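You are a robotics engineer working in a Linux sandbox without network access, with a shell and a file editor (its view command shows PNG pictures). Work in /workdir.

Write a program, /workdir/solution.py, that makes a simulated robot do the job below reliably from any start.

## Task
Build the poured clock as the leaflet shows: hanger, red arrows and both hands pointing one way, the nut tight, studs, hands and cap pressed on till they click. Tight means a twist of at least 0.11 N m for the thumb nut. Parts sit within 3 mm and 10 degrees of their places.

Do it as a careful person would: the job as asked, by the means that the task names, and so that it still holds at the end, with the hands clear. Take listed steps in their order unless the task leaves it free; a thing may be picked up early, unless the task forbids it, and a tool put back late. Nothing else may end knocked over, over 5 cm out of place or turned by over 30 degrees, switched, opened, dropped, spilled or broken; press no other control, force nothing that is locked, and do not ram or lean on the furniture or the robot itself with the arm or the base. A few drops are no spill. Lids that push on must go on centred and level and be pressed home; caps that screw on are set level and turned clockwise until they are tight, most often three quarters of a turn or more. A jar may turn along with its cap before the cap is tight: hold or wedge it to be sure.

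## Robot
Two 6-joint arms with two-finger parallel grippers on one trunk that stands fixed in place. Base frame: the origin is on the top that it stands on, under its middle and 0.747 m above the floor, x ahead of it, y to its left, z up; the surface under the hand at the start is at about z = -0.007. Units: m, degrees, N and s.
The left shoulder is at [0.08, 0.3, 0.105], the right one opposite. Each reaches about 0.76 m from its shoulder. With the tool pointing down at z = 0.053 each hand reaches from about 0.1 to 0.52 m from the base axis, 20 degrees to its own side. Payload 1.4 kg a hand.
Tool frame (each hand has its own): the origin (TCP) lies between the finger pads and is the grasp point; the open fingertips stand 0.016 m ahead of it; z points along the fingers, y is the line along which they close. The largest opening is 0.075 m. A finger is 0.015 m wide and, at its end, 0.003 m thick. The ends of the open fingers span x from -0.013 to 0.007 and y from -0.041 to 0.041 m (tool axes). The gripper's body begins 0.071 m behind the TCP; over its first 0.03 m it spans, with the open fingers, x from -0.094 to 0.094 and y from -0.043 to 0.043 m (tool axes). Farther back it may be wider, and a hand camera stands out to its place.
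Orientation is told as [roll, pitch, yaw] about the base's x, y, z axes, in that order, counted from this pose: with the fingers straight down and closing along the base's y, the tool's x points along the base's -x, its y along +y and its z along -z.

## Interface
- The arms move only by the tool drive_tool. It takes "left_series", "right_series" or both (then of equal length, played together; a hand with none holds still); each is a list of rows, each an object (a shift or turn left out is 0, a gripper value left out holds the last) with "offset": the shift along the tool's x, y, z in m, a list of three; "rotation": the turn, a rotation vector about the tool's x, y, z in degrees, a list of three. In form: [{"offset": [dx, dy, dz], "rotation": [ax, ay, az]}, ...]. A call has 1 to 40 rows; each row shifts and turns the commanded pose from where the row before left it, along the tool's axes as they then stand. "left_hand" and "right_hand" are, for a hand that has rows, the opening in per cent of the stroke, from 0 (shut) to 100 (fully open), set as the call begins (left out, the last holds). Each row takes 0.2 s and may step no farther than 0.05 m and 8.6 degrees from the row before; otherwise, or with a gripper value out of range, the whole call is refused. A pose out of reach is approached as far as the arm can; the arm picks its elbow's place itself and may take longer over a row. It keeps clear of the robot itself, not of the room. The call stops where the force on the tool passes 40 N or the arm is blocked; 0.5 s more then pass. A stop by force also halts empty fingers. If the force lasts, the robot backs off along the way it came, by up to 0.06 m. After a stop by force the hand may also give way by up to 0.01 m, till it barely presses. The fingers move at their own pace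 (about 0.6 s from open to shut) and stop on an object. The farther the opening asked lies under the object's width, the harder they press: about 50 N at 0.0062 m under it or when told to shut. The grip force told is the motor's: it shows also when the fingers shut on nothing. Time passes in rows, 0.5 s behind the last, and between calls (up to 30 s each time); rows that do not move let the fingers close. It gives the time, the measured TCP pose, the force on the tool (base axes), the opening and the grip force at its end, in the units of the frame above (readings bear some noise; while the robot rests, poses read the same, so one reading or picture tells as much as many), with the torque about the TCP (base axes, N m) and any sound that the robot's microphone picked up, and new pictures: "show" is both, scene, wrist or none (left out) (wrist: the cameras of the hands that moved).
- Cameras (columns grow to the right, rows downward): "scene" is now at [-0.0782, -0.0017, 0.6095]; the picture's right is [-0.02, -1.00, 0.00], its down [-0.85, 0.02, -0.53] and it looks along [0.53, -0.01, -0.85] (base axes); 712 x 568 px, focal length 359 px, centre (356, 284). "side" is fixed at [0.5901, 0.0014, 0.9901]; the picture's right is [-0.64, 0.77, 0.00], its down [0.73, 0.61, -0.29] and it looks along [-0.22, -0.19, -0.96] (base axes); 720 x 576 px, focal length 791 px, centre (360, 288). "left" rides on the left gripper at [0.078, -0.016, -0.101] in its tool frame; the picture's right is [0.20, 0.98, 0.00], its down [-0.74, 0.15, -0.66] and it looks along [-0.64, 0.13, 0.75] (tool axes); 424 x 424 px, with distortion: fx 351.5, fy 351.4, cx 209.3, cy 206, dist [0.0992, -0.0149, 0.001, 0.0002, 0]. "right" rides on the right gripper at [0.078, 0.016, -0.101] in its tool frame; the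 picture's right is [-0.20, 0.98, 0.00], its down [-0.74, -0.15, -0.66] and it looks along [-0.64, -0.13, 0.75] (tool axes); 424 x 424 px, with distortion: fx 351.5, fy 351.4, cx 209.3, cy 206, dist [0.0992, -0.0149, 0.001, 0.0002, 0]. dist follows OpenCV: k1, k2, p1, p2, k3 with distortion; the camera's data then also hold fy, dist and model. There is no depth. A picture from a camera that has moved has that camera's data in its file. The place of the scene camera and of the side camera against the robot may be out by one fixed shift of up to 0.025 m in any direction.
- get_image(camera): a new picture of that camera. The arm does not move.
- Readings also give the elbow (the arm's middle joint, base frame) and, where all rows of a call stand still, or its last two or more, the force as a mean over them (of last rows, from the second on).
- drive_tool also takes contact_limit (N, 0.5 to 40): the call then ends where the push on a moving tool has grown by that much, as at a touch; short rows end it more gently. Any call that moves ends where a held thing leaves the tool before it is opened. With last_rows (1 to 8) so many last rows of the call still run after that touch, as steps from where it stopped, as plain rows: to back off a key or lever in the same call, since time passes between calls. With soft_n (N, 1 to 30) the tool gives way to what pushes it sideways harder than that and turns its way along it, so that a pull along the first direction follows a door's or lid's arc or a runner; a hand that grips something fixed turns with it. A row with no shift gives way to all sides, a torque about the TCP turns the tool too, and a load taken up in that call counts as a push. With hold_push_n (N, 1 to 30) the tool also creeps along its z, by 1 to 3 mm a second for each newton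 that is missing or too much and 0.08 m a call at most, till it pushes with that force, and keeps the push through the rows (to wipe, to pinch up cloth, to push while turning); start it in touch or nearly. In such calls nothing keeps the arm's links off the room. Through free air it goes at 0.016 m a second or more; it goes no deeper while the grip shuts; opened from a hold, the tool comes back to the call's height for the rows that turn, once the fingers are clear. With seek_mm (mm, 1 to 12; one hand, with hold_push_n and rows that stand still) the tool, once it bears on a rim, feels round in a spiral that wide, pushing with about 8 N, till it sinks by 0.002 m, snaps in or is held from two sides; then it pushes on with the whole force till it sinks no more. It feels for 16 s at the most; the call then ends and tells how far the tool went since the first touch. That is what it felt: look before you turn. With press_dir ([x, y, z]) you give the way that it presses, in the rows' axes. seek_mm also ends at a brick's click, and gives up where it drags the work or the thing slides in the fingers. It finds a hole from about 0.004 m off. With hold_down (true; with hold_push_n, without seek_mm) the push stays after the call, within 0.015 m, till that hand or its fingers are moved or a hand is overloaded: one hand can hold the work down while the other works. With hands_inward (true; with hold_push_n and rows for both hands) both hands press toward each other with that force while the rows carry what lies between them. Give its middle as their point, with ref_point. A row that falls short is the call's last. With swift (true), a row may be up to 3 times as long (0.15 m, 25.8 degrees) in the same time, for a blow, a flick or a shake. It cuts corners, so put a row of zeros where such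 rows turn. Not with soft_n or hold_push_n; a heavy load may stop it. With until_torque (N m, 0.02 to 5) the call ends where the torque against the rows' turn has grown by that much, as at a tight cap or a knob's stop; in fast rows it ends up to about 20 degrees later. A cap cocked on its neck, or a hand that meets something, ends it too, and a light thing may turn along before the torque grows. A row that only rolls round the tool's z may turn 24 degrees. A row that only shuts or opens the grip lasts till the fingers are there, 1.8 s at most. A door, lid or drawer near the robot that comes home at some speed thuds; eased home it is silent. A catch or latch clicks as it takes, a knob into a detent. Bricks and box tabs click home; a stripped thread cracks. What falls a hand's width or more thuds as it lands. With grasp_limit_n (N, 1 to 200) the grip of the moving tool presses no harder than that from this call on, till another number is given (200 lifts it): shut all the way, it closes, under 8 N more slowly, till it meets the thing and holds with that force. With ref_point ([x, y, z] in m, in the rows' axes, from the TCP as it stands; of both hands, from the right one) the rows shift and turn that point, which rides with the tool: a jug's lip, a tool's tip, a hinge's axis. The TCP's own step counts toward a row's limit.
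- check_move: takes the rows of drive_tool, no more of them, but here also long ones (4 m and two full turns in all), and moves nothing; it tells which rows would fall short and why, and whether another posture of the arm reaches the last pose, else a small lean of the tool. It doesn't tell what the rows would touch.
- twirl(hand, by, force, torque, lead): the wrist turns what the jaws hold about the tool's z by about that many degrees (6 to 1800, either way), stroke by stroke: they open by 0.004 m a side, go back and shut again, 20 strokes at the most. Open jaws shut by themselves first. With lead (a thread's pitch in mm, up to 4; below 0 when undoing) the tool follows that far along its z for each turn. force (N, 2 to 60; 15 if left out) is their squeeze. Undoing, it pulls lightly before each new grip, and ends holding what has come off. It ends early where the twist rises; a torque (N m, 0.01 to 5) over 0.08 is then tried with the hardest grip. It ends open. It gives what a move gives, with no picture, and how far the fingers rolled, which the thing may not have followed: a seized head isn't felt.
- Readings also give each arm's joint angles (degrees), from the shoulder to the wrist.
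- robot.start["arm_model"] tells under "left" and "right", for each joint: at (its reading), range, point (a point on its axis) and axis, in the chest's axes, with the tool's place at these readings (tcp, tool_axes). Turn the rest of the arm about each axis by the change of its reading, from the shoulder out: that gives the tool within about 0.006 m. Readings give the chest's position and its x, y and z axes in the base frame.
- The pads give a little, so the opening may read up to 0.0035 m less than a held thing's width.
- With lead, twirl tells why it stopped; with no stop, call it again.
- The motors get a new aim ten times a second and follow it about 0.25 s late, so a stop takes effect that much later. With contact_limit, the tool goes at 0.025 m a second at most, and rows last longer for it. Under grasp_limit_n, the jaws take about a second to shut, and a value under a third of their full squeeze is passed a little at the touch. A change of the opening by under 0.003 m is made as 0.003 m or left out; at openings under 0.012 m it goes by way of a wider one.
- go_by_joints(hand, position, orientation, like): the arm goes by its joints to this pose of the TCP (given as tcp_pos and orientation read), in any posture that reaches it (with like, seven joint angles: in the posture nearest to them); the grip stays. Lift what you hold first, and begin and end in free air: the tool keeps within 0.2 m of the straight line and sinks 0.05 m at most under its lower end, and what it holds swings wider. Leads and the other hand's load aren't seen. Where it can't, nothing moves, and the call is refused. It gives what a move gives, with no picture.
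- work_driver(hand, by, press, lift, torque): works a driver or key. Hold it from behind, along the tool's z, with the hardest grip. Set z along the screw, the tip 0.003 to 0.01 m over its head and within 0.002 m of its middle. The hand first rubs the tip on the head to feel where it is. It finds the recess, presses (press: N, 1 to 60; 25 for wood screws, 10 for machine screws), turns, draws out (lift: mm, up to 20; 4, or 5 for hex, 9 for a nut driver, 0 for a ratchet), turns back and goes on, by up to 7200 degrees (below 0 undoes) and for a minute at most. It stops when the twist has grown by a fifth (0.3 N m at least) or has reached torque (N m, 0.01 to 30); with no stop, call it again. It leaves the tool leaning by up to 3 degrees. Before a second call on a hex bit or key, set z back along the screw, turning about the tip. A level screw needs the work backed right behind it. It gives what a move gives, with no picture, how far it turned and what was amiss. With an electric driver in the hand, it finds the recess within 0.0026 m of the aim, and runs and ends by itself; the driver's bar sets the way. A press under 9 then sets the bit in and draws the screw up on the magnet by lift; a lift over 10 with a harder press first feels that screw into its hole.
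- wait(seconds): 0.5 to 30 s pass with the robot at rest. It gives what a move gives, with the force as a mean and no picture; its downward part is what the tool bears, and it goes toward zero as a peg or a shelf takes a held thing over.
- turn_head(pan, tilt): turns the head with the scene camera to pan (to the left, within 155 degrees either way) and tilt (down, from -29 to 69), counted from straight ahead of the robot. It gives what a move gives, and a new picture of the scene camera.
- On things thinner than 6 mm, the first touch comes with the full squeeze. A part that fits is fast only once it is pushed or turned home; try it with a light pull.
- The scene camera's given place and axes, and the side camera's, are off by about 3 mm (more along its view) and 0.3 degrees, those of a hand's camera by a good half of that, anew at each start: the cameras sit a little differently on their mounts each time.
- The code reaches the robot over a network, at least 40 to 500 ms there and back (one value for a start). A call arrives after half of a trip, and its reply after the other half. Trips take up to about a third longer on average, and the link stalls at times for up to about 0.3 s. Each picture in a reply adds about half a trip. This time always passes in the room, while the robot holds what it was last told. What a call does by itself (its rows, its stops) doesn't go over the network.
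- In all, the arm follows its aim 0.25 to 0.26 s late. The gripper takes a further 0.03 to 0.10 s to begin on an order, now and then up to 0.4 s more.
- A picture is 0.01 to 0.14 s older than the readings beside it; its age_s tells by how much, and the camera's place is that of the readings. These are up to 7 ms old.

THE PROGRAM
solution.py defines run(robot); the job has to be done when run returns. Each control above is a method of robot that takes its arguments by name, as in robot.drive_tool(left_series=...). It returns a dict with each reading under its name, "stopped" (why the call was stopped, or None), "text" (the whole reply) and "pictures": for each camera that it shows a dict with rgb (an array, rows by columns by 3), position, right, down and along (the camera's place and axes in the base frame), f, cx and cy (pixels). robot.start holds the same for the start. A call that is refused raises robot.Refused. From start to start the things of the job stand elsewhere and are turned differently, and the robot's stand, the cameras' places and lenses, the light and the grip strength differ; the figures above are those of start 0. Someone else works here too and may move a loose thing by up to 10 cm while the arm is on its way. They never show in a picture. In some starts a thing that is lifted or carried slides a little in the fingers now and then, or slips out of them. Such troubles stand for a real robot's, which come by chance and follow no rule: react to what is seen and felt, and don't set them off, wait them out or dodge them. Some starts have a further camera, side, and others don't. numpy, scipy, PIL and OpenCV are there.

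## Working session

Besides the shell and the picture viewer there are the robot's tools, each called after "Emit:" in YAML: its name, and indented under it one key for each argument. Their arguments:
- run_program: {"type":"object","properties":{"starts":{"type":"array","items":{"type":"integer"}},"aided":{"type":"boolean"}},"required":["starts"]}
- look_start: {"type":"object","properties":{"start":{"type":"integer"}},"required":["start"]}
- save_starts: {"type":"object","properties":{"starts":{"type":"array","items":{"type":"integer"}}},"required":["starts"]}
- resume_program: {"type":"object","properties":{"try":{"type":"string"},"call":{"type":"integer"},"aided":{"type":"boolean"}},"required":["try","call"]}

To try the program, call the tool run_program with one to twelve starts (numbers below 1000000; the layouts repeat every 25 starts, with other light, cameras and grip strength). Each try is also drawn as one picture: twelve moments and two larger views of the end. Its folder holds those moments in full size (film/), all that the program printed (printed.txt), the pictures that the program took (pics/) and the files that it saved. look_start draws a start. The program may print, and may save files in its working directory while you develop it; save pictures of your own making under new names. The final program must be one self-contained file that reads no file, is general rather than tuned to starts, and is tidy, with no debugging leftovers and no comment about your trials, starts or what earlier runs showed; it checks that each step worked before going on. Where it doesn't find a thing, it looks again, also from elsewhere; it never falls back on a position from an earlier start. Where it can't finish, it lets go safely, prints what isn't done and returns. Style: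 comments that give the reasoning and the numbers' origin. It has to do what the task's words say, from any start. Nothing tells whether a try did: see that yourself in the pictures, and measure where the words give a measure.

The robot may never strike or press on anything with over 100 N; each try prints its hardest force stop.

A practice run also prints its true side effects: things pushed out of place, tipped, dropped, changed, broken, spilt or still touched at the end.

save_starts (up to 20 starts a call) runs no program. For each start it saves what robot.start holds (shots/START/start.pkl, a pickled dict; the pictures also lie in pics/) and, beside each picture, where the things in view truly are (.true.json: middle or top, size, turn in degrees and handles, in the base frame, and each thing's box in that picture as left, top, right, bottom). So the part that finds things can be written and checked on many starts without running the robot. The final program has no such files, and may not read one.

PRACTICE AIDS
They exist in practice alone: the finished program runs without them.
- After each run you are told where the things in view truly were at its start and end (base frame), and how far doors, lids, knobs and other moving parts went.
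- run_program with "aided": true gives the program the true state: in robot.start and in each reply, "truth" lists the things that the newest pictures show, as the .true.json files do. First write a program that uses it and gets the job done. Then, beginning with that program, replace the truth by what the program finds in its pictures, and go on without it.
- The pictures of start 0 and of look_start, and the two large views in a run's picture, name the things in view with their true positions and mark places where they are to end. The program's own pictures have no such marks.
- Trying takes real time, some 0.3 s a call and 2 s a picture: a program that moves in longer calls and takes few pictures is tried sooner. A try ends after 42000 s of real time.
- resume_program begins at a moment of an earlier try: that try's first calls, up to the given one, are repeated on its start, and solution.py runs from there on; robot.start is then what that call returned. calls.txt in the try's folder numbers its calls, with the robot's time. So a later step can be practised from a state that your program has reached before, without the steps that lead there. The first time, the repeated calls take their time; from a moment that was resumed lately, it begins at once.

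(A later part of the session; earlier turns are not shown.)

```bash
cd /workdir && cat src/d_vision.py src/e_arm.py
```

```text
# ------------------------------------------------------------------ pictures

def ramp(value, zero, one):
    return np.clip((value - zero) / (one - zero), 0, 1)


def chroma(rgb):
    """Log ratios red/green and blue/green, which shade hardly changes, and log brightness."""
    level = cv2.GaussianBlur(rgb.astype(np.float32), (0, 0), 0.7) + 6
    red, green, blue = np.moveaxis(np.log(level), -1, 0)
    return np.dstack([red - green, blue - green, np.log(level.mean(2))])


def table_colour(rgb):
    """The green top is the reference that takes out a camera's colour cast. A cast trades
    red for blue, so the sum of both ratios still tells green from grey."""
    pixels = chroma(rgb)[::3, ::3].reshape(-1, 3)
    red, blue, light = pixels.T
    green = (abs(red + blue + 0.29) < 0.13) & (abs(red - blue) < 0.55) & (light > 4.2)
    return np.median(pixels[green], 0) if green.mean() > 0.06 else None


class Picture:
    def __init__(self, data, camera, reference):
        self.rgb, self.camera = data["rgb"], camera
        self.size = np.array(self.rgb.shape[1::-1])
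        self.focal = np.array([data["f"], data.get("fy", data["f"])])
        self.centre = np.array([data["cx"], data["cy"]])
        self.lens = np.array(data.get("dist", np.zeros(5)), float)
        self.clear = np.ones(self.rgb.shape[:2], np.uint8)      # 0 where the robot is in the way
        # The square root evens out the grain; colour counts half as much again as brightness.
        root = np.sqrt(self.rgb.astype(np.float32) + 4)
        self.tone = 1.5 * root - 0.5 * root.mean(2, keepdims=True)
        self.layers = {0: np.dstack([*self.classes(reference), *self.edge_field()])}

    def classes(self, reference):
        """Membership of each colour class; the limits lie midway between the kit's colours."""
        red, blue, light = np.moveaxis(chroma(self.rgb) - np.float32(reference), -1, 0)
        neutral = np.hypot(red - 0.12, blue - 0.15)
        return [ramp(np.hypot(red, blue), 0.12, 0.06),
                ramp(neutral, 0.11, 0.05) * ramp(light, -0.55, -0.25),
                ramp(neutral, 0.2, 0.12) * ramp(light, -0.25, -0.55),
                ramp(np.hypot(red - 0.13, blue - 0.07), 0.12, 0.06) * ramp(light, -0.45, -0.1),
                ramp(red - blue, 0.35, 0.5) * ramp(red, 0.8, 0.6) * ramp(blue, -0.65, -0.45),
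                ramp(-blue - 0.5 * red, 0.15, 0.3) * ramp(red, 0.75, 0.6),
                ramp(red, 0.5, 0.8) * ramp(blue, -0.35, -0.15) * ramp(red - blue, 0.2, 0.45),
                ramp(np.maximum(blue - 0.05, -red), 0.18, 0.35)]

    def edge_field(self):
        """Thin edges as vectors of twice their angle: blurred, lines stay and texture cancels."""
        smooth = cv2.GaussianBlur(self.tone, (0, 0), 0.9)
        dx, dy = cv2.Sobel(smooth, -1, 1, 0) / 8, cv2.Sobel(smooth, -1, 0, 1) / 8
        cosine, sine = (dx * dx - dy * dy).sum(2), 2 * (dx * dy).sum(2)
        power = np.hypot(cosine, sine) + 1e-9
        strength = np.sqrt(power)
        weight = ramp(strength, 0.06, 0.25) * ramp(
            strength / cv2.dilate(strength, np.ones((3, 3))), 0.6, 1.0) / power
        return cosine * weight, sine * weight

    def project(self, points):
        """Pixels of points in camera axes; those behind it land far outside."""
        flat = points[..., :2] / np.maximum(points[..., 2:], 1e-3)
        r2 = np.minimum((flat ** 2).sum(-1, keepdims=True), 2)
        k1, k2, p1, p2, _ = self.lens
        skew = np.clip(2 * flat @ [[p2], [p1]], -0.1, 0.1)
        return (flat * (1 + k1 * r2 + k2 * r2 ** 2 + skew) + r2 * [p2, p1]) * self.focal + self.centre

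    def on_level(self, pixels, z):
        """Where the pixels' rays meet a level plane, in base axes."""
        flat = cv2.undistortPoints(((pixels - self.centre) / self.focal)[:, None], np.eye(3),
                                   self.lens)[:, 0]
        pose = self.camera.pose
        rays = np.c_[flat, np.ones(len(flat))] @ pose[:3, :3].T
        return pose[:3, 3] + rays * ((z - pose[2, 3]) / np.minimum(rays[:, 2:], -1e-3))

    def shows(self, pixels, masked=True):
        inside = ((pixels > 3) & (pixels < self.size - 4)).all(-1)
        if not masked:
            return inside
        cell = np.where(inside[..., None], pixels + 0.5, 0).astype(int)
        return inside & (self.clear[cell[..., 1], cell[..., 0]] > 0)

    def sample(self, pixels, layer, blur):
        """Values of the colour classes (0 to 7) or of the edge field (8, 9), blurred."""
        if blur not in self.layers:
            full = self.layers[0] * self.clear[..., None]
            small = full if blur < 3 else cv2.blur(full, (3, 3))[::2, ::2]
            self.layers[blur] = cv2.GaussianBlur(small, (0, 0), blur if blur < 3 else blur / 2)
        inside = self.shows(pixels, False)
        cell = np.where(inside[..., None], pixels / (1 if blur < 3 else 2) + 0.5, 0).astype(int)
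        return self.layers[blur][cell[..., 1], cell[..., 0], layer] * inside

    def along_edge(self, pixels, normals, blur):
        """How much edge there is at the pixels that runs across the normals."""
        nx, ny = normals.T
        return (self.sample(pixels, 8, blur) * (nx * nx - ny * ny)
                + self.sample(pixels, 9, blur) * 2 * nx * ny)

    def colour_match(self, poses, spots, blur):
        pixels = self.project(apply(poses, spots[:, :3]))
        return self.sample(pixels, spots[:, 3].astype(int), blur) @ spots[:, 4]

    def nearest_edges(self, pixels, normals, reach):
        """For each pixel the offset along its normal to a near, strong edge, and its strength."""
        steps = np.arange(-reach - 1.5, reach + 1.6, 0.5)
        line = pixels[:, None] + steps[:, None] * normals[:, None]
        tone = sum(cv2.remap(self.tone, np.float32(line + k * normals[:, None, ::-1] * [-1, 1]),
                             None, cv2.INTER_CUBIC, borderMode=cv2.BORDER_REPLICATE)
                   for k in (-1, 0, 1))
        slope = norm(tone[:, 3:-1] - tone[:, 1:-3] + (tone[:, 4:] - tone[:, :-4]) / 2, axis=2) / 6
        before, here, after, steps = slope[:, :-2], slope[:, 1:-1], slope[:, 2:], steps[3:-3]
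        peak = (here >= before) & (here > after) & (here > 0.2)
        merit = peak * np.minimum(here, 1.5) * np.exp(-0.5 * (steps / (0.6 * reach)) ** 2)
        best = np.arange(len(pixels)), merit.argmax(1)
        curve = np.minimum(before[best] - 2 * here[best] + after[best], -1e-6)
        offset = steps[best[1]] + peak[best] * 0.25 * (before[best] - after[best]) / curve
        return offset, np.minimum(here[best], 1) * peak[best]


def hidden(points, eye, things):
    """Which points (base axes) the things' solids hide from the eye."""
    out = np.zeros(len(points), bool)
    rays = points - eye
    rays /= norm(rays, axis=1, keepdims=True)
    for thing, pose in things.items():
        size = norm(thing.shape.corners, axis=1).max()
        near = np.flatnonzero(norm(np.cross(rays, pose[:3, 3] - eye), axis=1) < size)
        ends = apply(inv(pose), np.r_[points[near], [eye]])
        for planes, _ in thing.shape.solids if len(near) else []:
            height = ends @ planes[:, :3].T + planes[:, 3] + 0.15
            start, end = height[:-1], height[-1]
            cut = start / (start - end + 1e-9)
            enter = np.where(start > 0, np.where(end > 0, 9, cut), 0).max(1)
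            leave = np.where(end > 0, np.where(start > 0, -9, cut), 1).min(1)
            out[near] |= enter < leave
    return out


class Outline:
    """The edge points and colour spots of a thing that a picture should show."""

    def __init__(self, picture, thing, blockers, masked=True):
        self.picture, self.thing = picture, thing
        pose, eye = thing.pose, picture.camera.pose[:3, 3]
        edges = thing.shape.edges
        sight = apply(inv(pose), eye[None]) - edges[:, :3]
        left, right = (sight * edges[:, 6:9]).sum(1) > 0, (sight * edges[:, 9:12]).sum(1) > 0
        edges = edges[(left ^ right) | (left & (edges[:, 12] > 0))]
        pixels = picture.project(apply(thing.within(picture.camera), edges[:, :3]))
        # Points closer than 2.5 pixels would tell the same.
        keep = np.unique(np.floor(pixels / 2.5) @ [1, 1e4], return_index=True)[1]
        total = len(keep)
        keep = keep[picture.shows(pixels[keep], masked)]
        self.edges = edges[keep][~hidden(apply(pose, edges[keep, :3]), eye, blockers)]
        self.share = len(self.edges) / max(total, 1)
        spots = thing.shape.spots[:None if len(self.edges) else 0]
        self.spots = spots[~hidden(apply(pose, spots[:, :3]), eye, blockers)]

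    def trace(self, pose):
        """Pixels and normals of the edge points, and the pixels' slopes for the thing's twist."""
        points, project = self.edges[:, :3], self.picture.project
        pixels = project(apply(pose, points))
        along = project(apply(pose, points + 0.01 * self.edges[:, 3:6])) - pixels
        normals = along[:, ::-1] * [1, -1] / (norm(along, axis=1, keepdims=True) + 1e-12)
        slopes = (project(apply(pose @ twist(1e-5 * np.eye(6)), points)) - pixels) / 1e-5
        return pixels, normals, np.moveaxis(slopes, 0, -1)

    def colour_share(self):
        """How well the spots in view have their colours; a half if there are none."""
        pose = self.thing.within(self.picture.camera)
        spots = self.spots[self.picture.shows(self.picture.project(apply(pose, self.spots[:, :3])))]
        return ((self.picture.colour_match(pose, spots, 0) + 0.05)
                / (np.maximum(spots[:, 4], 0).sum() + 0.1))


def rough_fit(outline, riders, random, span):
    """Where the doubt spans several pixels, tries poses drawn from it against ever less
    blurred edges and colours, within some span (mm and degrees). What rides on the thing
    helps. Gives the change of the mean."""
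    picture, thing = outline.picture, outline.thing
    pose, slopes = thing.seen_from(picture.camera)
    cov = slopes @ thing.belief.cov @ slopes.T + np.diag(doubt(0.01, 0.01, 0.01, 0.01) ** 2)
    root = np.linalg.cholesky(inv(inv(cov) + np.diag(doubt(span, 99, 99, span) ** -2)))
    flow = outline.trace(pose)[2].reshape(-1, 6) @ root / np.sqrt(len(outline.edges))
    _, sizes, modes = np.linalg.svd(flow, full_matrices=False)
    if sizes[0] < 1.2:
        return 0
    modes = modes @ root.T
    points, normals, spots = [], [], []
    parts = [outline] + [rider for rider in riders if len(rider.edges)]
    for part in parts:
        local = part.thing.within(thing)
        points.append(apply(local, part.edges[:, :3]))
        normals.append(part.trace(pose @ local)[1])
        spots.append(np.c_[apply(local, part.spots[:, :3]), part.spots[:, 3:]])
    points, normals, spots = (np.concatenate(a) for a in (points, normals, spots))
    some = random.permutation(len(points))[:160]
    count = int(np.clip(40 * np.prod(np.hypot(1, sizes / 6)), 300, 2500))
    draws = random.normal(0, 1.3, (count, 6))
    draws[0] = 0
    for blur in (7, 4, 4, 2, 2, 1)[0 if sizes[0] > 12 else 2 if sizes[0] > 4 else 3:]:
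        poses = pose @ twist(draws @ modes)
        pixels = picture.project(apply(poses, points[some]))
        merit = (picture.along_edge(pixels, normals[some], blur).mean(1) * (1 + 1.2 * blur)
                 + picture.colour_match(poses, spots, blur) / (1 + len(parts))
                 - 0.004 * (draws ** 2).sum(1))
        best = draws[np.argsort(-merit)[:count // 30]]
        nudge = random.normal(0, 1, (count // 2, 6)) / np.hypot(1.5, sizes / (0.5 * blur))
        draws = np.r_[best, np.resize(best, nudge.shape) + nudge]
    return thing.belief.cov @ slopes.T @ inv(cov) @ (best[0] @ modes)


def fine_fit(outline, prior):
    """Pulls the outline onto the picture's edges, as an iterated Kalman update from the mean
    prior. Gives the share of the points that then lie on an edge."""
    picture, thing, belief = outline.picture, outline.thing, outline.thing.belief
    for reach in (4, 3, 2, 1.5):
        pose, slopes = thing.seen_from(picture.camera)
        pixels, normals, flow = outline.trace(pose)
        offsets, strength = picture.nearest_edges(pixels, normals, reach)
        found = pixels + offsets[:, None] * normals
        strength = strength * (picture.along_edge(found, normals, 0) >= 0)
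        rows = np.einsum("nk,nkj->nj", normals, flow)
        misses = offsets + rows @ slopes @ (belief.mean - prior)
        # Blur makes a thing look 0.3 pixels bigger or smaller; that is not taken for distance.
        swell = ((pixels - pixels.mean(0)) * normals).sum(1)
        swell *= 0.3 / (swell.std() + abs(swell.mean()) + 1e-6)
        left = offsets
        for _ in range(3):
            # Edges are found within 0.4 pixels, but only some 60 of them err independently.
            weights = strength / (1 + (left / (0.25 * reach)) ** 2) / (1 + len(rows) / 60) / 0.16
            system = np.c_[swell, rows, misses] * np.sqrt(weights)[:, None]
            small = np.linalg.qr(np.r_[system, np.eye(1, 8), np.zeros((7, 8))], mode="r")[1:7, 1:]
            change = belief.gain(small[:, :6] @ slopes) @ small[:, 6]
            left = misses - rows @ slopes @ change
        belief.mean = prior + change
    belief.mean = prior
    belief.update(small[:, :6] @ slopes, small[:, 6])
    return np.mean((abs(left) < 0.8) & (strength > 0))
# ------------------------------------------------------------------ one arm

# Rough mass (kg) and centre of links 2 to 6; they only give the pattern of the joints' sag.
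MASSES = [(1.4, (0, 0, 132)), (1.0, (-30, 0, 122)), (0.45, (-40, 0, 37)), (0.4, (0, 0, 0)),
          (0.7, (5, 0, 75))]
# How far a joint may be from its reading: a fixed offset, sag per N m, two terms that vary
# with its angle, and play, which is new after each move.
JOINT_DOUBT = DEG * np.array([[2.5] * 6, [0, 0.15, 0.5, 0.7, 0.7, 0.7], [0.6] * 6, [0.6] * 6])
PLAY = DEG * np.array([0.18, 0.12, 0.15, 0.18, 0.15, 0.15])
# Friction leaves each joint this far short of its command, so commands lead by as much.
FRICTION = DEG * np.array([0.26, 0.22, 0.09, 0.12, 0.22, 0.25])
# Sections of a finger: z, far x, inner and outer y from its pad. The near x is always 7.
FINGER = np.array([[14.5, -4, 0, 3], [-13, -28, 0.8, 7.5], [-45, -58, 3, 21], [-72, -84, 8, 27]])


def finger_points(opening):
    points = []
    for z in (14.5, 10, 5, -1, -8, -16, -25, -35, -45):
        far, inner, outer = (np.interp(-z, -FINGER[:, 0], FINGER[:, k]) for k in (1, 2, 3))
        ys = np.outer([-1, 1], opening / 2 + np.array([inner, outer])).ravel()
        points.append(at_height(grid(np.linspace(far, 7, 3 if z > 0 else 5), ys), z))
    return np.concatenate(points)


def body_points(opening):
    """The gripper behind its fingers: racks that slide out with them, motor and camera."""
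    half = max(43, opening / 2 + 28)
    return np.r_[at_height(grid(np.linspace(-72, 7, 5), (-opening / 2 - 25, opening / 2 + 25)), -60),
                 at_height(grid(np.linspace(-93, 6, 6), np.linspace(-half, half, 5)), -71),
                 at_height(grid((-93, -44, 6), (-half, half)), -88),
                 np.concatenate([at_height(circle(62, -44, 0, 8), z) for z in (-115, -150, -195)]),
                 np.array(list(itertools.product((64, 82, 100), (-32, 0, 32), (-124, -90)))),
                 at_height(grid((10, 30, 50), (-10, 10)), -95)]


def arm_points(side, joints):
    """Points round the wrist's motors and the forearm, in base axes."""
    links = link_poses(side, joints)
    wrist = np.array(list(itertools.product((-105, -35, 35), (-40, 40), (-35, 40, 105))))
    forearm = np.array(list(itertools.product((-85, -30), (-30, 30), (60, 140, 220))))
    return np.concatenate([apply(links[3], wrist), apply(links[2], forearm)], -2)


class Arm:
    """Drives one arm by true poses, and is the frame of its tool."""

    def __init__(self, robot, belief, name):
        self.robot, self.belief, self.name = robot, belief, name
        self.side = side = 1 if name == "left" else -1
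        self.terms = belief.add(JOINT_DOUBT.ravel()).reshape(JOINT_DOUBT.shape)
        self.play = belief.add(PLAY)
        self.foot = belief.add([3, 3, 2])
        mount = shift(78, -16 * side, -101)
        mount[:3, :3] = Rotation.from_matrix(np.transpose([
            [0.203 * side, 0.979, 0], [-0.739, 0.153 * side, -0.656],
            [-0.6426, 0.133 * side, 0.7545]])).as_matrix()
        self.camera = Frame(belief, self, mount @ shift(z=-1.1), doubt(1, 2.1, 0.16, 0.16))
        self.held = None
        self.joints = np.zeros(6)
        self.read(robot.start)
        self.command, self.aim, self.slack = self.reading, self.joints, np.zeros(6)

    def read(self, reply):
        self.reading = shift(*np.multiply(reply[self.name + "_tcp_pos"], 1000))
        self.reading[:3, :3] = Rotation.from_euler(
            "xyz", reply[self.name + "_orientation"], degrees=True).as_matrix() @ DOWN[:3, :3]
        self.opening = 1000 * reply[self.name + "_opening"]
        joints = joints_for(self.side, self.reading)
        kept = np.exp(-abs(joints - self.joints) / (0.6 * DEG) - 0.05)
        self.belief.fade(self.play, kept, PLAY * np.sqrt(1 - kept ** 2))
        self.joints, self.pattern, self.known = joints, self.patterns(joints), {}

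    def patterns(self, joints):
        """What the terms of JOINT_DOUBT are multiplied by in a posture."""
        links = link_poses(self.side, joints)
        torque, mass, moment = np.zeros(joints.shape), 0, 0
        for k in range(5, 0, -1):
            mass += MASSES[k - 1][0]
            moment = moment + MASSES[k - 1][0] * (links[k] @ [*MASSES[k - 1][1], 1])[..., :3]
            lever = (moment - mass * links[k][..., :3, 3]) / 1000
            torque[..., k] = (np.cross(lever, [0, 0, -9.81]) * links[k][..., :3, LINKS[k][1]]).sum(-1)
        swing = joints - DEG * np.array([0, 20, 90, 60, 0, 0])      # from a usual posture
        return np.stack([np.ones(joints.shape), torque, np.sin(swing), 1 - np.cos(swing)], -2)

    def state(self):
        mean = self.belief.mean
        joints = self.joints + (self.pattern * mean[self.terms]).sum(0) + mean[self.play]
        key = len(mean), *joints, *mean[self.foot]
            links = shift(*mean[self.foot]) @ link_poses(self.side, joints)
            axes = np.array([link[:3, axis] for link, (_, axis) in zip(links, LINKS)])
            screws = np.c_[np.cross(links[:6, :3, 3], axes), axes].T
            slopes = np.zeros((6, len(mean)))
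            slopes[:, self.terms] = screws[:, None] * self.pattern
            slopes[:, self.play] = screws
            slopes[:3, self.foot] = np.eye(3)
            self.known = {key: (links[6], slopes)}
        return tuple(part.copy() for part in self.known[key])

    @property
    def pose(self):
        return self.state()[0]

    def joints_at(self, tool):
        """The joint readings at which the tool truly has this pose."""
        true = joints = joints_for(self.side, shift(*-self.belief.mean[self.foot]) @ tool)
        for _ in range(2):
            joints = true - (self.patterns(joints) * self.belief.mean[self.terms]).sum(-2)
        return joints

    def tool_at(self, joints):
        joints = joints + (self.patterns(joints) * self.belief.mean[self.terms]).sum(-2)
        return shift(*self.belief.mean[self.foot]) @ link_poses(self.side, joints)[6]

    def drive(self, postures, opening=None, **options):
        """Moves through the joint readings, one to a row. The robot's command carries over
        from call to call, so it is kept here too."""
        if not np.isfinite(postures).all():
            raise Trouble(f"a pose is out of the {self.name} arm's reach")
        if opening is not None:
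            options[self.name + "_hand"] = float(np.clip(100 * opening / STROKE, 0, 100))
        for first in range(0, len(postures), 40):
            rows = []
            for aim in np.clip(postures[first:first + 40], *RANGES):
                self.slack = np.clip(self.slack + (aim - self.aim) / (0.15 * DEG), -1, 1)
                command = link_poses(self.side, np.clip(aim + FRICTION * self.slack, *RANGES))[6]
                step = untwist(inv(self.command) @ command)
                self.aim, self.command = aim, command
                rows.append({"offset": (step[:3] / 1000).tolist(),
                             "rotation": (step[3:] / DEG).tolist()})
            reply = self.robot.drive_tool(**{self.name + "_series": rows}, **options)
            self.read(reply)
            log_move(self, len(rows), options, reply)  #dev
            if reply["stopped"]:
                self.command, self.aim, self.slack = self.reading, self.joints, np.zeros(6)
                break
        return reply

    def follow(self, poses, fresh=False, **options):
        """Moves through true poses. The steps count from where the tool is, so that each
        move also takes out the last one's error; fresh drops what has built up that way,
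        as it does in pressing."""
        postures = self.joints_at(np.array([self.pose, *poses, poses[-1]]))
        return self.drive(postures[1:] + (0 if fresh else self.aim - postures[0]), **options)

    def move(self, goal, step=12.0, **options):
        return self.follow(between(self.pose, goal, step), **options)

    def set_opening(self, opening, rows=3, **options):
        return self.drive([self.aim] * rows, opening, **options)


def between(start, end, step=20.0, turn_step=7 * DEG):
    """Poses along the straight way from one pose to another, without the first."""
    way = end[:3, 3] - start[:3, 3]
    swing = untwist(inv(start) @ end) * [0, 0, 0, 1, 1, 1]
    count = int(np.ceil(max(norm(way) / step, norm(swing) / turn_step, 1e-9)))
    return np.array([shift(*way * k / count) @ start @ twist(swing * k / count)
                     for k in range(1, count + 1)])
```

```bash
cd /workdir && cat src/f_world.py src/g_motion.py
```

```text
# ------------------------------------------------------------------ the table and what is on it

class World:
    """Keeps track of the things by the cameras."""

    def __init__(self, robot):
        self.robot = robot
        self.belief = belief = Belief()
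        self.random = np.random.default_rng(0)
        self.arms = [Arm(robot, belief, name) for name in ("left", "right")]
        self.table = Frame(belief, None, shift(z=-5), doubt(z=4))
        # The head camera is out by one shift of up to 25 mm, and sits loosely on its mount.
        self.head = Frame(belief, Frame(belief, None, np.eye(4), doubt(10, 10)), np.eye(4),
                          doubt(2, 4, 0.25, 0.25))
        self.things = []
        self.reference = {}

    def new(self, name):
        self.things.append(Thing(self.belief, name, SHAPES[name]))
        return self.things[-1]

    def placed(self):
        return {thing: thing.pose for thing in self.things
                if thing.rests_on(self.table) or isinstance(thing.parent, Arm)}

    def picture(self, arm=None, data=None):
        """A picture of an arm's camera or of the head's, with the robot masked out."""
        name = arm.name if arm else "scene"
        data = data or self.robot.get_image(camera=name)["pictures"][name]
        seen = self.reference.setdefault(name, [])
        if (colour := table_colour(data["rgb"])) is not None:
            seen.append(colour)
        reference = np.median(seen, 0) if seen else np.array([-0.08, -0.18, 4.8])
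        if arm:
            picture = Picture(data, arm.camera, reference)
            picture.clear[345:] = 0             # the gripper's body fills these rows
            hulls = [apply(inv(arm.camera.within(arm)), np.array(
                [(x, side * (arm.opening / 2 + y), z) for z, far, inner, outer in FINGER
                 for x in (far - 1, 8) for y in (inner - 1, outer + 1)])) for side in (-1, 1)]
        else:
            head = copy.copy(self.head)         # shares the unknowns, keeps this picture's pose
            head.local = shift(*np.multiply(data["position"], 1000))
            head.local[:3, :3] = Rotation.from_matrix(np.transpose(
                [data["right"], data["down"], data["along"]])).as_matrix()
            picture = Picture(data, head, reference)
            hulls = [apply(inv(head.pose), hull) for each in self.arms
                     for hull in self.arm_hulls(each)]
        for hull in hulls:
            pixels = np.clip(picture.project(hull), -3000, 3000).round().astype(np.int32)
            cv2.fillConvexPoly(picture.clear, cv2.convexHull(pixels), 0)
        return picture

    @staticmethod
    def arm_hulls(arm):
        links = link_poses(arm.side, joints_for(arm.side, arm.pose))
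        half = max(43, arm.opening / 2 + 28)
        boxes = [(0, (-35, 50), (-40, 40), (-90, 30)), (1, (-30, 30), (-35, 35), (0, 295)),
                 (2, (-85, -30), (-30, 30), (-10, 260)), (3, (-100, 35), (-38, 38), (-30, 105)),
                 (6, (-75, -13), (-31, 31), (-195, -85)), (6, (-90, 7), (-half, half), (-88, -50))]
        return [apply(links[k], np.array(list(itertools.product(*spans)))) for k, *spans in boxes]

    def fit(self, picture, thing, span=99):
        """Fits one thing near where it is believed to be. Gives how well it fits, or 0 if it
        is not seen there; the belief changes only with a good fit."""
        belief, masked = self.belief, not isinstance(thing.parent, Arm)
        mean, cov, blockers = belief.mean, belief.cov, self.placed()
        outline = Outline(picture, thing, blockers, masked)
        if len(outline.edges) < 16:
            return 0
        riders = (Outline(picture, other, blockers) for other in blockers if other.rests_on(thing))
        change = rough_fit(outline, riders, self.random, span)
        if np.any(change):
            belief.mean = mean + change
            outline = Outline(picture, thing, self.placed(), masked)
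        merit = 0
        if len(outline.edges) >= 16:
            share = fine_fit(outline, mean)
            colour = outline.colour_share()
            # Clutter puts an edge under a third of the points by chance, and under more of few.
            if share + 0.3 * min(colour, 0.6) > 0.65 + 1.3 / np.sqrt(len(outline.edges)):
                merit = share + colour
            log_fit(picture, outline, share, colour, merit, mean, cov)  #dev
        if not merit:
            belief.mean, belief.cov = mean, cov
        return merit

    def observe(self, picture):
        """Fits everything in the picture, the biggest first. Gives the things it saw."""
        log_picture(self, picture)  #dev
        blockers = self.placed()
        sizes = {thing: len(Outline(picture, thing, blockers,
                                    not isinstance(thing.parent, Arm)).edges)
                 for thing in blockers if thing.name != "leaflet"}
        return {thing for thing in sorted(sizes, key=sizes.get, reverse=True)
                if sizes[thing] >= 16 and self.fit(picture, thing)}

    def spots_of(self, thing):
        """The colour spots of a thing and, with less weight, of what lies on it."""
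        return np.concatenate([
            np.c_[apply(part.within(thing), part.shape.spots[:, :3]),
                  part.shape.spots[:, 3:] * [1, 1 if part is thing else 0.25]]
            for part in self.things if part is thing or part.rests_on(thing)])

    def guesses(self, picture, thing, z):
        """Upright poses at the height z whose colours suit the picture, the best first."""
        spots = self.spots_of(thing)
        size = norm(thing.shape.corners[:, :2], axis=1).max()
        view = inv(picture.camera.pose)
        scale = picture.focal[0] / (picture.camera.pose[2, 3] - z) / 1.3      # pixels a mm
        stride = int(np.clip(size * scale / 5, 2, 16))
        blur = 1 if stride < 3 else 2 if stride < 8 else 4
        places = picture.on_level(grid(*(np.arange(4, n - 4, stride) for n in picture.size)), z)
        places = twist(np.pad(places[norm(places, axis=1) < 1100], [(0, 0), (0, 3)]))
        turns = turn(Z, np.arange(0, 360, 5) * DEG)
        merit = np.max([picture.colour_match(view @ places @ each, spots, blur)
                        for each in turns[::9]], 0)
        poses = places[np.argsort(-merit)[:60]] @ turns[:, None]
        for step in (0.12, 0.05, 0.02, 0):          # each turn finds its own best place
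            merit = picture.colour_match(view @ poses, spots, blur if step > 0.03 else 1)
            best = poses[np.arange(len(turns)), merit.argmax(1)]
            nudges = grid(range(-2, 3), range(-2, 3)) * step * min(size, 100)
            poses = twist(np.pad(nudges, [(0, 0), (0, 4)])) @ best[:, None]
        merit = merit.max(1)
        peaks = np.flatnonzero(merit >= np.max([np.roll(merit, k) for k in range(-4, 5)], 0))
        return [best[k] for k in peaks[np.argsort(-merit[peaks])][:4] if merit[k] > 0.25]

    def try_poses(self, picture, thing, choices):
        """Keeps the (parent, local pose, doubt) that fits the picture best, if any does."""
        before = thing.parent, thing.local, self.belief.mean, self.belief.cov
        best, result = 0, before
        for choice in choices:
            self.belief.mean, self.belief.cov = before[2:]
            thing.put(*choice)
            if merit := self.fit(picture, thing, 5):
                merit += picture.colour_match(thing.within(picture.camera), self.spots_of(thing), 0)
            if merit > best:
                best, result = merit, (*choice[:2], self.belief.mean, self.belief.cov)
        thing.parent, thing.local, self.belief.mean, self.belief.cov = result
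        return best

    def find(self, picture, thing):
        """Looks all over the picture for a thing that stands on the table or on the puck."""
        log_picture(self, picture)  #dev
        floor = self.table.pose
        z = floor[2, 3] + (35.2 if thing.name == "dial" else 0)
        sigmas = doubt(40, 2, 1, 15) if thing.name == "leaflet" else doubt(40, 0.1, 0.1, 15)
        return self.try_poses(picture, thing, [(self.table, inv(floor) @ pose, sigmas)
                                               for pose in self.guesses(picture, thing, z)])

    def read_arrow(self, picture, thing):
        """Outlines repeat as a thing turns; a close picture of its red arrow settles its turn."""
        arrow = thing.shape.spots[thing.shape.spots[:, 3] == RED]
        angles = np.arange(0, 360, 3 if thing.name == "dial" else 90) * DEG
        merit = picture.colour_match(thing.within(picture.camera) @ turn(Z, angles), arrow, 1)
        if merit.max() < 0.4 * arrow[:, 4].sum():
            return False
        if merit[0] < 0.8 * merit.max():
            thing.hand_over(thing.parent, turn(Z, angles[merit.argmax()]))
            thing.loosen(doubt(0.5, 0, 0, 3))
            return bool(self.fit(picture, thing))
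        return True
# ------------------------------------------------------------------ moving about

PARKED = DEG * np.array([0, -20, 62, 86, 0, 0])     # high over its own foot, out of the head's view


class Relief:
    """Height maps of the obstacles, grown by three margins: the least for the fingers, the
    least for the rest of the arm, and a comfortable one."""

    MARGINS = (1.2, 6, 16)
    ORIGIN, CELL, SIZE = np.array([-350, -950]), 2.0, np.array([700, 950])

    def __init__(self, floor):
        self.heights = np.stack([np.full(self.SIZE, floor + margin, np.float32)
                                 for margin in (-1, 4, 12)])

    def add(self, shape, pose, extra=0.0):
        for planes, corners in shape.solids:
            cells = (apply(pose, corners)[:, :2] - self.ORIGIN) / self.CELL
            planes = np.float32(planes @ inv(pose))
            slope = np.where(abs(planes[:, 2]) < 1e-5, 1e-5, planes[:, 2])
            for heights, margin in zip(self.heights, np.add(self.MARGINS, extra)):
                pad = margin / self.CELL + 2
                low = np.clip(cells.min(0) - pad, 0, self.SIZE).astype(int)
                high = np.clip(cells.max(0) + pad, 0, self.SIZE).astype(int)
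                xs, ys = (np.float32(np.arange(low[k], high[k]) * self.CELL + self.ORIGIN[k])
                          for k in (X, Y))
                level = (float(margin) - planes[:, 3] - xs[:, None, None] * planes[:, 0]
                         - ys[:, None] * planes[:, 1]) / slope
                top, bottom = level[..., slope > 0].min(2), level[..., slope < 0].max(2)
                window = heights[low[0]:high[0], low[1]:high[1]]
                np.maximum(window, top, out=window, where=top > bottom)

    def height(self, points, margin):
        cells = np.clip(np.nan_to_num(points[..., :2] - self.ORIGIN) / self.CELL + 0.5,
                        0, self.SIZE - 1).astype(int)
        return self.heights[margin, cells[..., 0], cells[..., 1]]

    def touches(self, points, margin):
        return (points[..., 2] < self.height(points, margin)).any(-1)

    def crowding(self, arm, tools, opening, load=None):
        """For tool poses: 0 with room to spare, 1 or 2 with little, 10 or more with none."""
        fingers = finger_points(opening)
        fingers = apply(tools, fingers if load is None else np.r_[fingers, load])
        rest = np.concatenate([apply(tools, body_points(opening)),
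                               arm_points(arm.side, joints_for(arm.side, tools))], -2)
        return (10 * self.touches(fingers, 0) + self.touches(fingers, 1)
                + 10 * self.touches(rest, 1) + self.touches(rest, 2))


def leaning(yaw, lean):
    """Tool axes with the fingers leaning from straight down toward the direction yaw. With a
    lean above 0 the camera is on the low side."""
    return turn(Z, yaw) @ turn(Y, -np.asarray(lean)) @ DOWN


def raised(pose, height):
    return shift(z=height) @ pose


class Mover(World):
    """Brings the arms from place to place without touching anything."""

    def __init__(self, robot):
        super().__init__(robot)
        self.beyond_walls = np.zeros(Relief.SIZE, bool)
        self.last = None                # the newest picture of a hand camera

    def relief(self, arm=None, without=()):
        relief = Relief(self.table.pose[2, 3])
        for thing, pose in self.placed().items():
            if thing not in without and thing.rests_on(self.table):
                relief.add(thing.shape, pose, 6 * (thing.name == "leaflet"))
        if arm:
            # The head's pole, both arms' feet and their plates, and the other arm over its foot.
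            robot = Shape(99)
            own, other = (60, arm.side * ARM_Y), (45, -arm.side * ARM_Y)
            for outline, top in ((circle(130, corners=8), 25), (box(-110, 32, -32, 32), 700),
                                 (circle(100, *own, 8), 150), (circle(150, *other, 8), 700),
                                 (box(10, 110, 190, 410), 8), (box(10, 110, -410, -190), 8)):
                robot.solid(np.r_[at_height(outline, -20), at_height(outline, top)])
            relief.add(robot, np.eye(4))
            relief.heights[:, self.beyond_walls] = 2000
        return relief

    def note_walls(self, pictures):
        """Walls stand right at the table's far edges, so the arms keep over the green top."""
        points = [apply(thing.pose, thing.shape.corners) for thing in self.placed()]
        for picture in pictures:
            green = cv2.morphologyEx(np.uint8(picture.layers[0][..., TABLE] > 0.6) & picture.clear,
                                     cv2.MORPH_OPEN, np.ones((7, 7)))
            _, labels, stats, _ = cv2.connectedComponentsWithStats(green)
            green = (green > 0) & (stats[labels, cv2.CC_STAT_AREA] > 1500)
            points.append(picture.on_level(np.argwhere(green)[::3, ::-1], self.table.pose[2, 3]))
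        points = np.concatenate(points)[:, :2]
        sides = ConvexHull(points[norm(points, axis=1) < 1500]).equations
        xs, ys = (np.arange(Relief.SIZE[k]) * Relief.CELL + Relief.ORIGIN[k] for k in (X, Y))
        self.beyond_walls = np.zeros(Relief.SIZE, bool)
        for nx, ny, offset in sides[sides[:, 0] > -0.8]:        # the robot's own side is open
            self.beyond_walls |= nx * xs[:, None] + ny * ys + offset > -12

    def route(self, arm, goal, opening):
        """Joint postures to the goal, by the lowest arch that is clear."""
        relief, best = self.relief(arm), None
        load = apply(arm.held.within(arm), arm.held.shape.corners) if arm.held else None
        for arch, wrist in itertools.product((0, 0.12, 0.25, 0.45, 0.7, 1), (0, 1)):
            share = arch * np.array([0, 1, 1, wrist, wrist, 0])
            knots = [arm.aim, *(end + share * (PARKED - end) for end in (arm.aim, goal)), goal]
            way = np.concatenate([np.linspace(a, b, 80) for a, b in zip(knots, knots[1:])])
            tools = arm.tool_at(way)
            # Rows may be 50 mm and 8.6 degrees long; count the way in a little less than that.
            swing = Rotation.from_matrix(np.swapaxes(tools[:-1, :3, :3], 1, 2) @ tools[1:, :3, :3])
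            rows = np.r_[0, np.cumsum(np.maximum(norm(np.diff(tools[:, :3, 3], axis=0), axis=1) / 36,
                                                 swing.magnitude() / (7 * DEG)) + 1e-9)]
            crowding = relief.crowding(arm, tools[1::2], opening, load) @ np.diff(rows)[::2]
            if best is None or crowding + 0.05 * rows[-1] < best[0]:
                best = crowding + 0.05 * rows[-1], crowding, way, rows
            if crowding < 0.1:
                break
        _, crowding, way, rows = best
        log(f"  route arch {arch} crowding {crowding:.1f} rows {rows[-1]:.1f}") if crowding > 0.1 else 0  #dev
        if crowding > 12:
            raise Trouble(f"there is no clear way for the {arm.name} arm")
        steps = np.linspace(0, rows[-1], int(rows[-1]) + 2)[1:]
        return np.transpose([np.interp(steps, rows, angles) for angles in way.T])

    def park(self, arm):
        if abs(arm.aim - PARKED).max() > 2 * DEG:
            arm.drive(self.route(arm, PARKED, arm.opening))

    def travel(self, arm, tool, opening=None):
        """Only one arm is out over the table at a time."""
        for other in self.arms:
            if other is not arm:
                self.park(other)
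        goal = arm.joints_at(tool)
        if joint_room(goal) < -DEG:
            raise Trouble(f"a pose is out of the {arm.name} arm's reach")
        way = self.route(arm, goal, max(arm.opening, opening or 0))
        if stopped := arm.drive([*way, goal], opening)["stopped"]:
            raise Trouble(f"the {arm.name} arm was stopped: {stopped}")

    def look(self, arm):
        self.last = self.picture(arm)
        return self.observe(self.last)

    def viewpoint(self, arm, point, distance, slant, roll=0.0):
        """Cost and pose of the tool that shows the point above the gap between the fingers,
        seen at about that slant from straight above, with the wrist rolled about so far."""
        sight = (arm.camera.local @ [0, -0.25 * distance, 0.97 * distance, 1])[:3]
        yaws, leans = grid(np.arange(0, 360, 10), np.arange(-25, 56, 8)).T * DEG
        tools = shift(*point) @ leaning(yaws, leans) @ shift(*-sight)
        joints = arm.joints_at(tools)
        fine = joint_room(joints) > 2 * DEG
        if not fine.any():
            return np.inf, None
        tools, joints = tools[fine], joints[fine]
        # The arm may not be calibrated yet, so it must also be clear 20 mm lower down.
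        crowding = self.relief(arm).crowding(arm, raised(tools, -20), STROKE)
        cost = (np.where(crowding >= 10, np.inf, 0.3 * crowding) + 0.5 * abs(joints[:, 4])
                + 2 * abs(leans[fine] + 27 * DEG - slant * DEG) + 0.5 * abs(joints[:, 5] - roll * DEG))
        return cost.min(), tools[cost.argmin()]

    def view(self, point, distance, slant=35, roll=0.0, arms=None):
        """Looks at a point with the hand camera that gets there best. Gives what it saw."""
        for farther in (0, 60, 150, 260):
            offers = [(*self.viewpoint(arm, point, distance + farther, slant, roll), arm)
                      for arm in arms or self.arms]
            cost, tool, arm = min(offers, key=lambda offer: offer[0] + 0.4 * (
                abs(offer[2].aim - PARKED).max() < 2 * DEG))
            if cost < np.inf:
                self.travel(arm, tool, STROKE)
                return self.look(arm)
        raise Trouble("no hand camera can be brought to look there")
```

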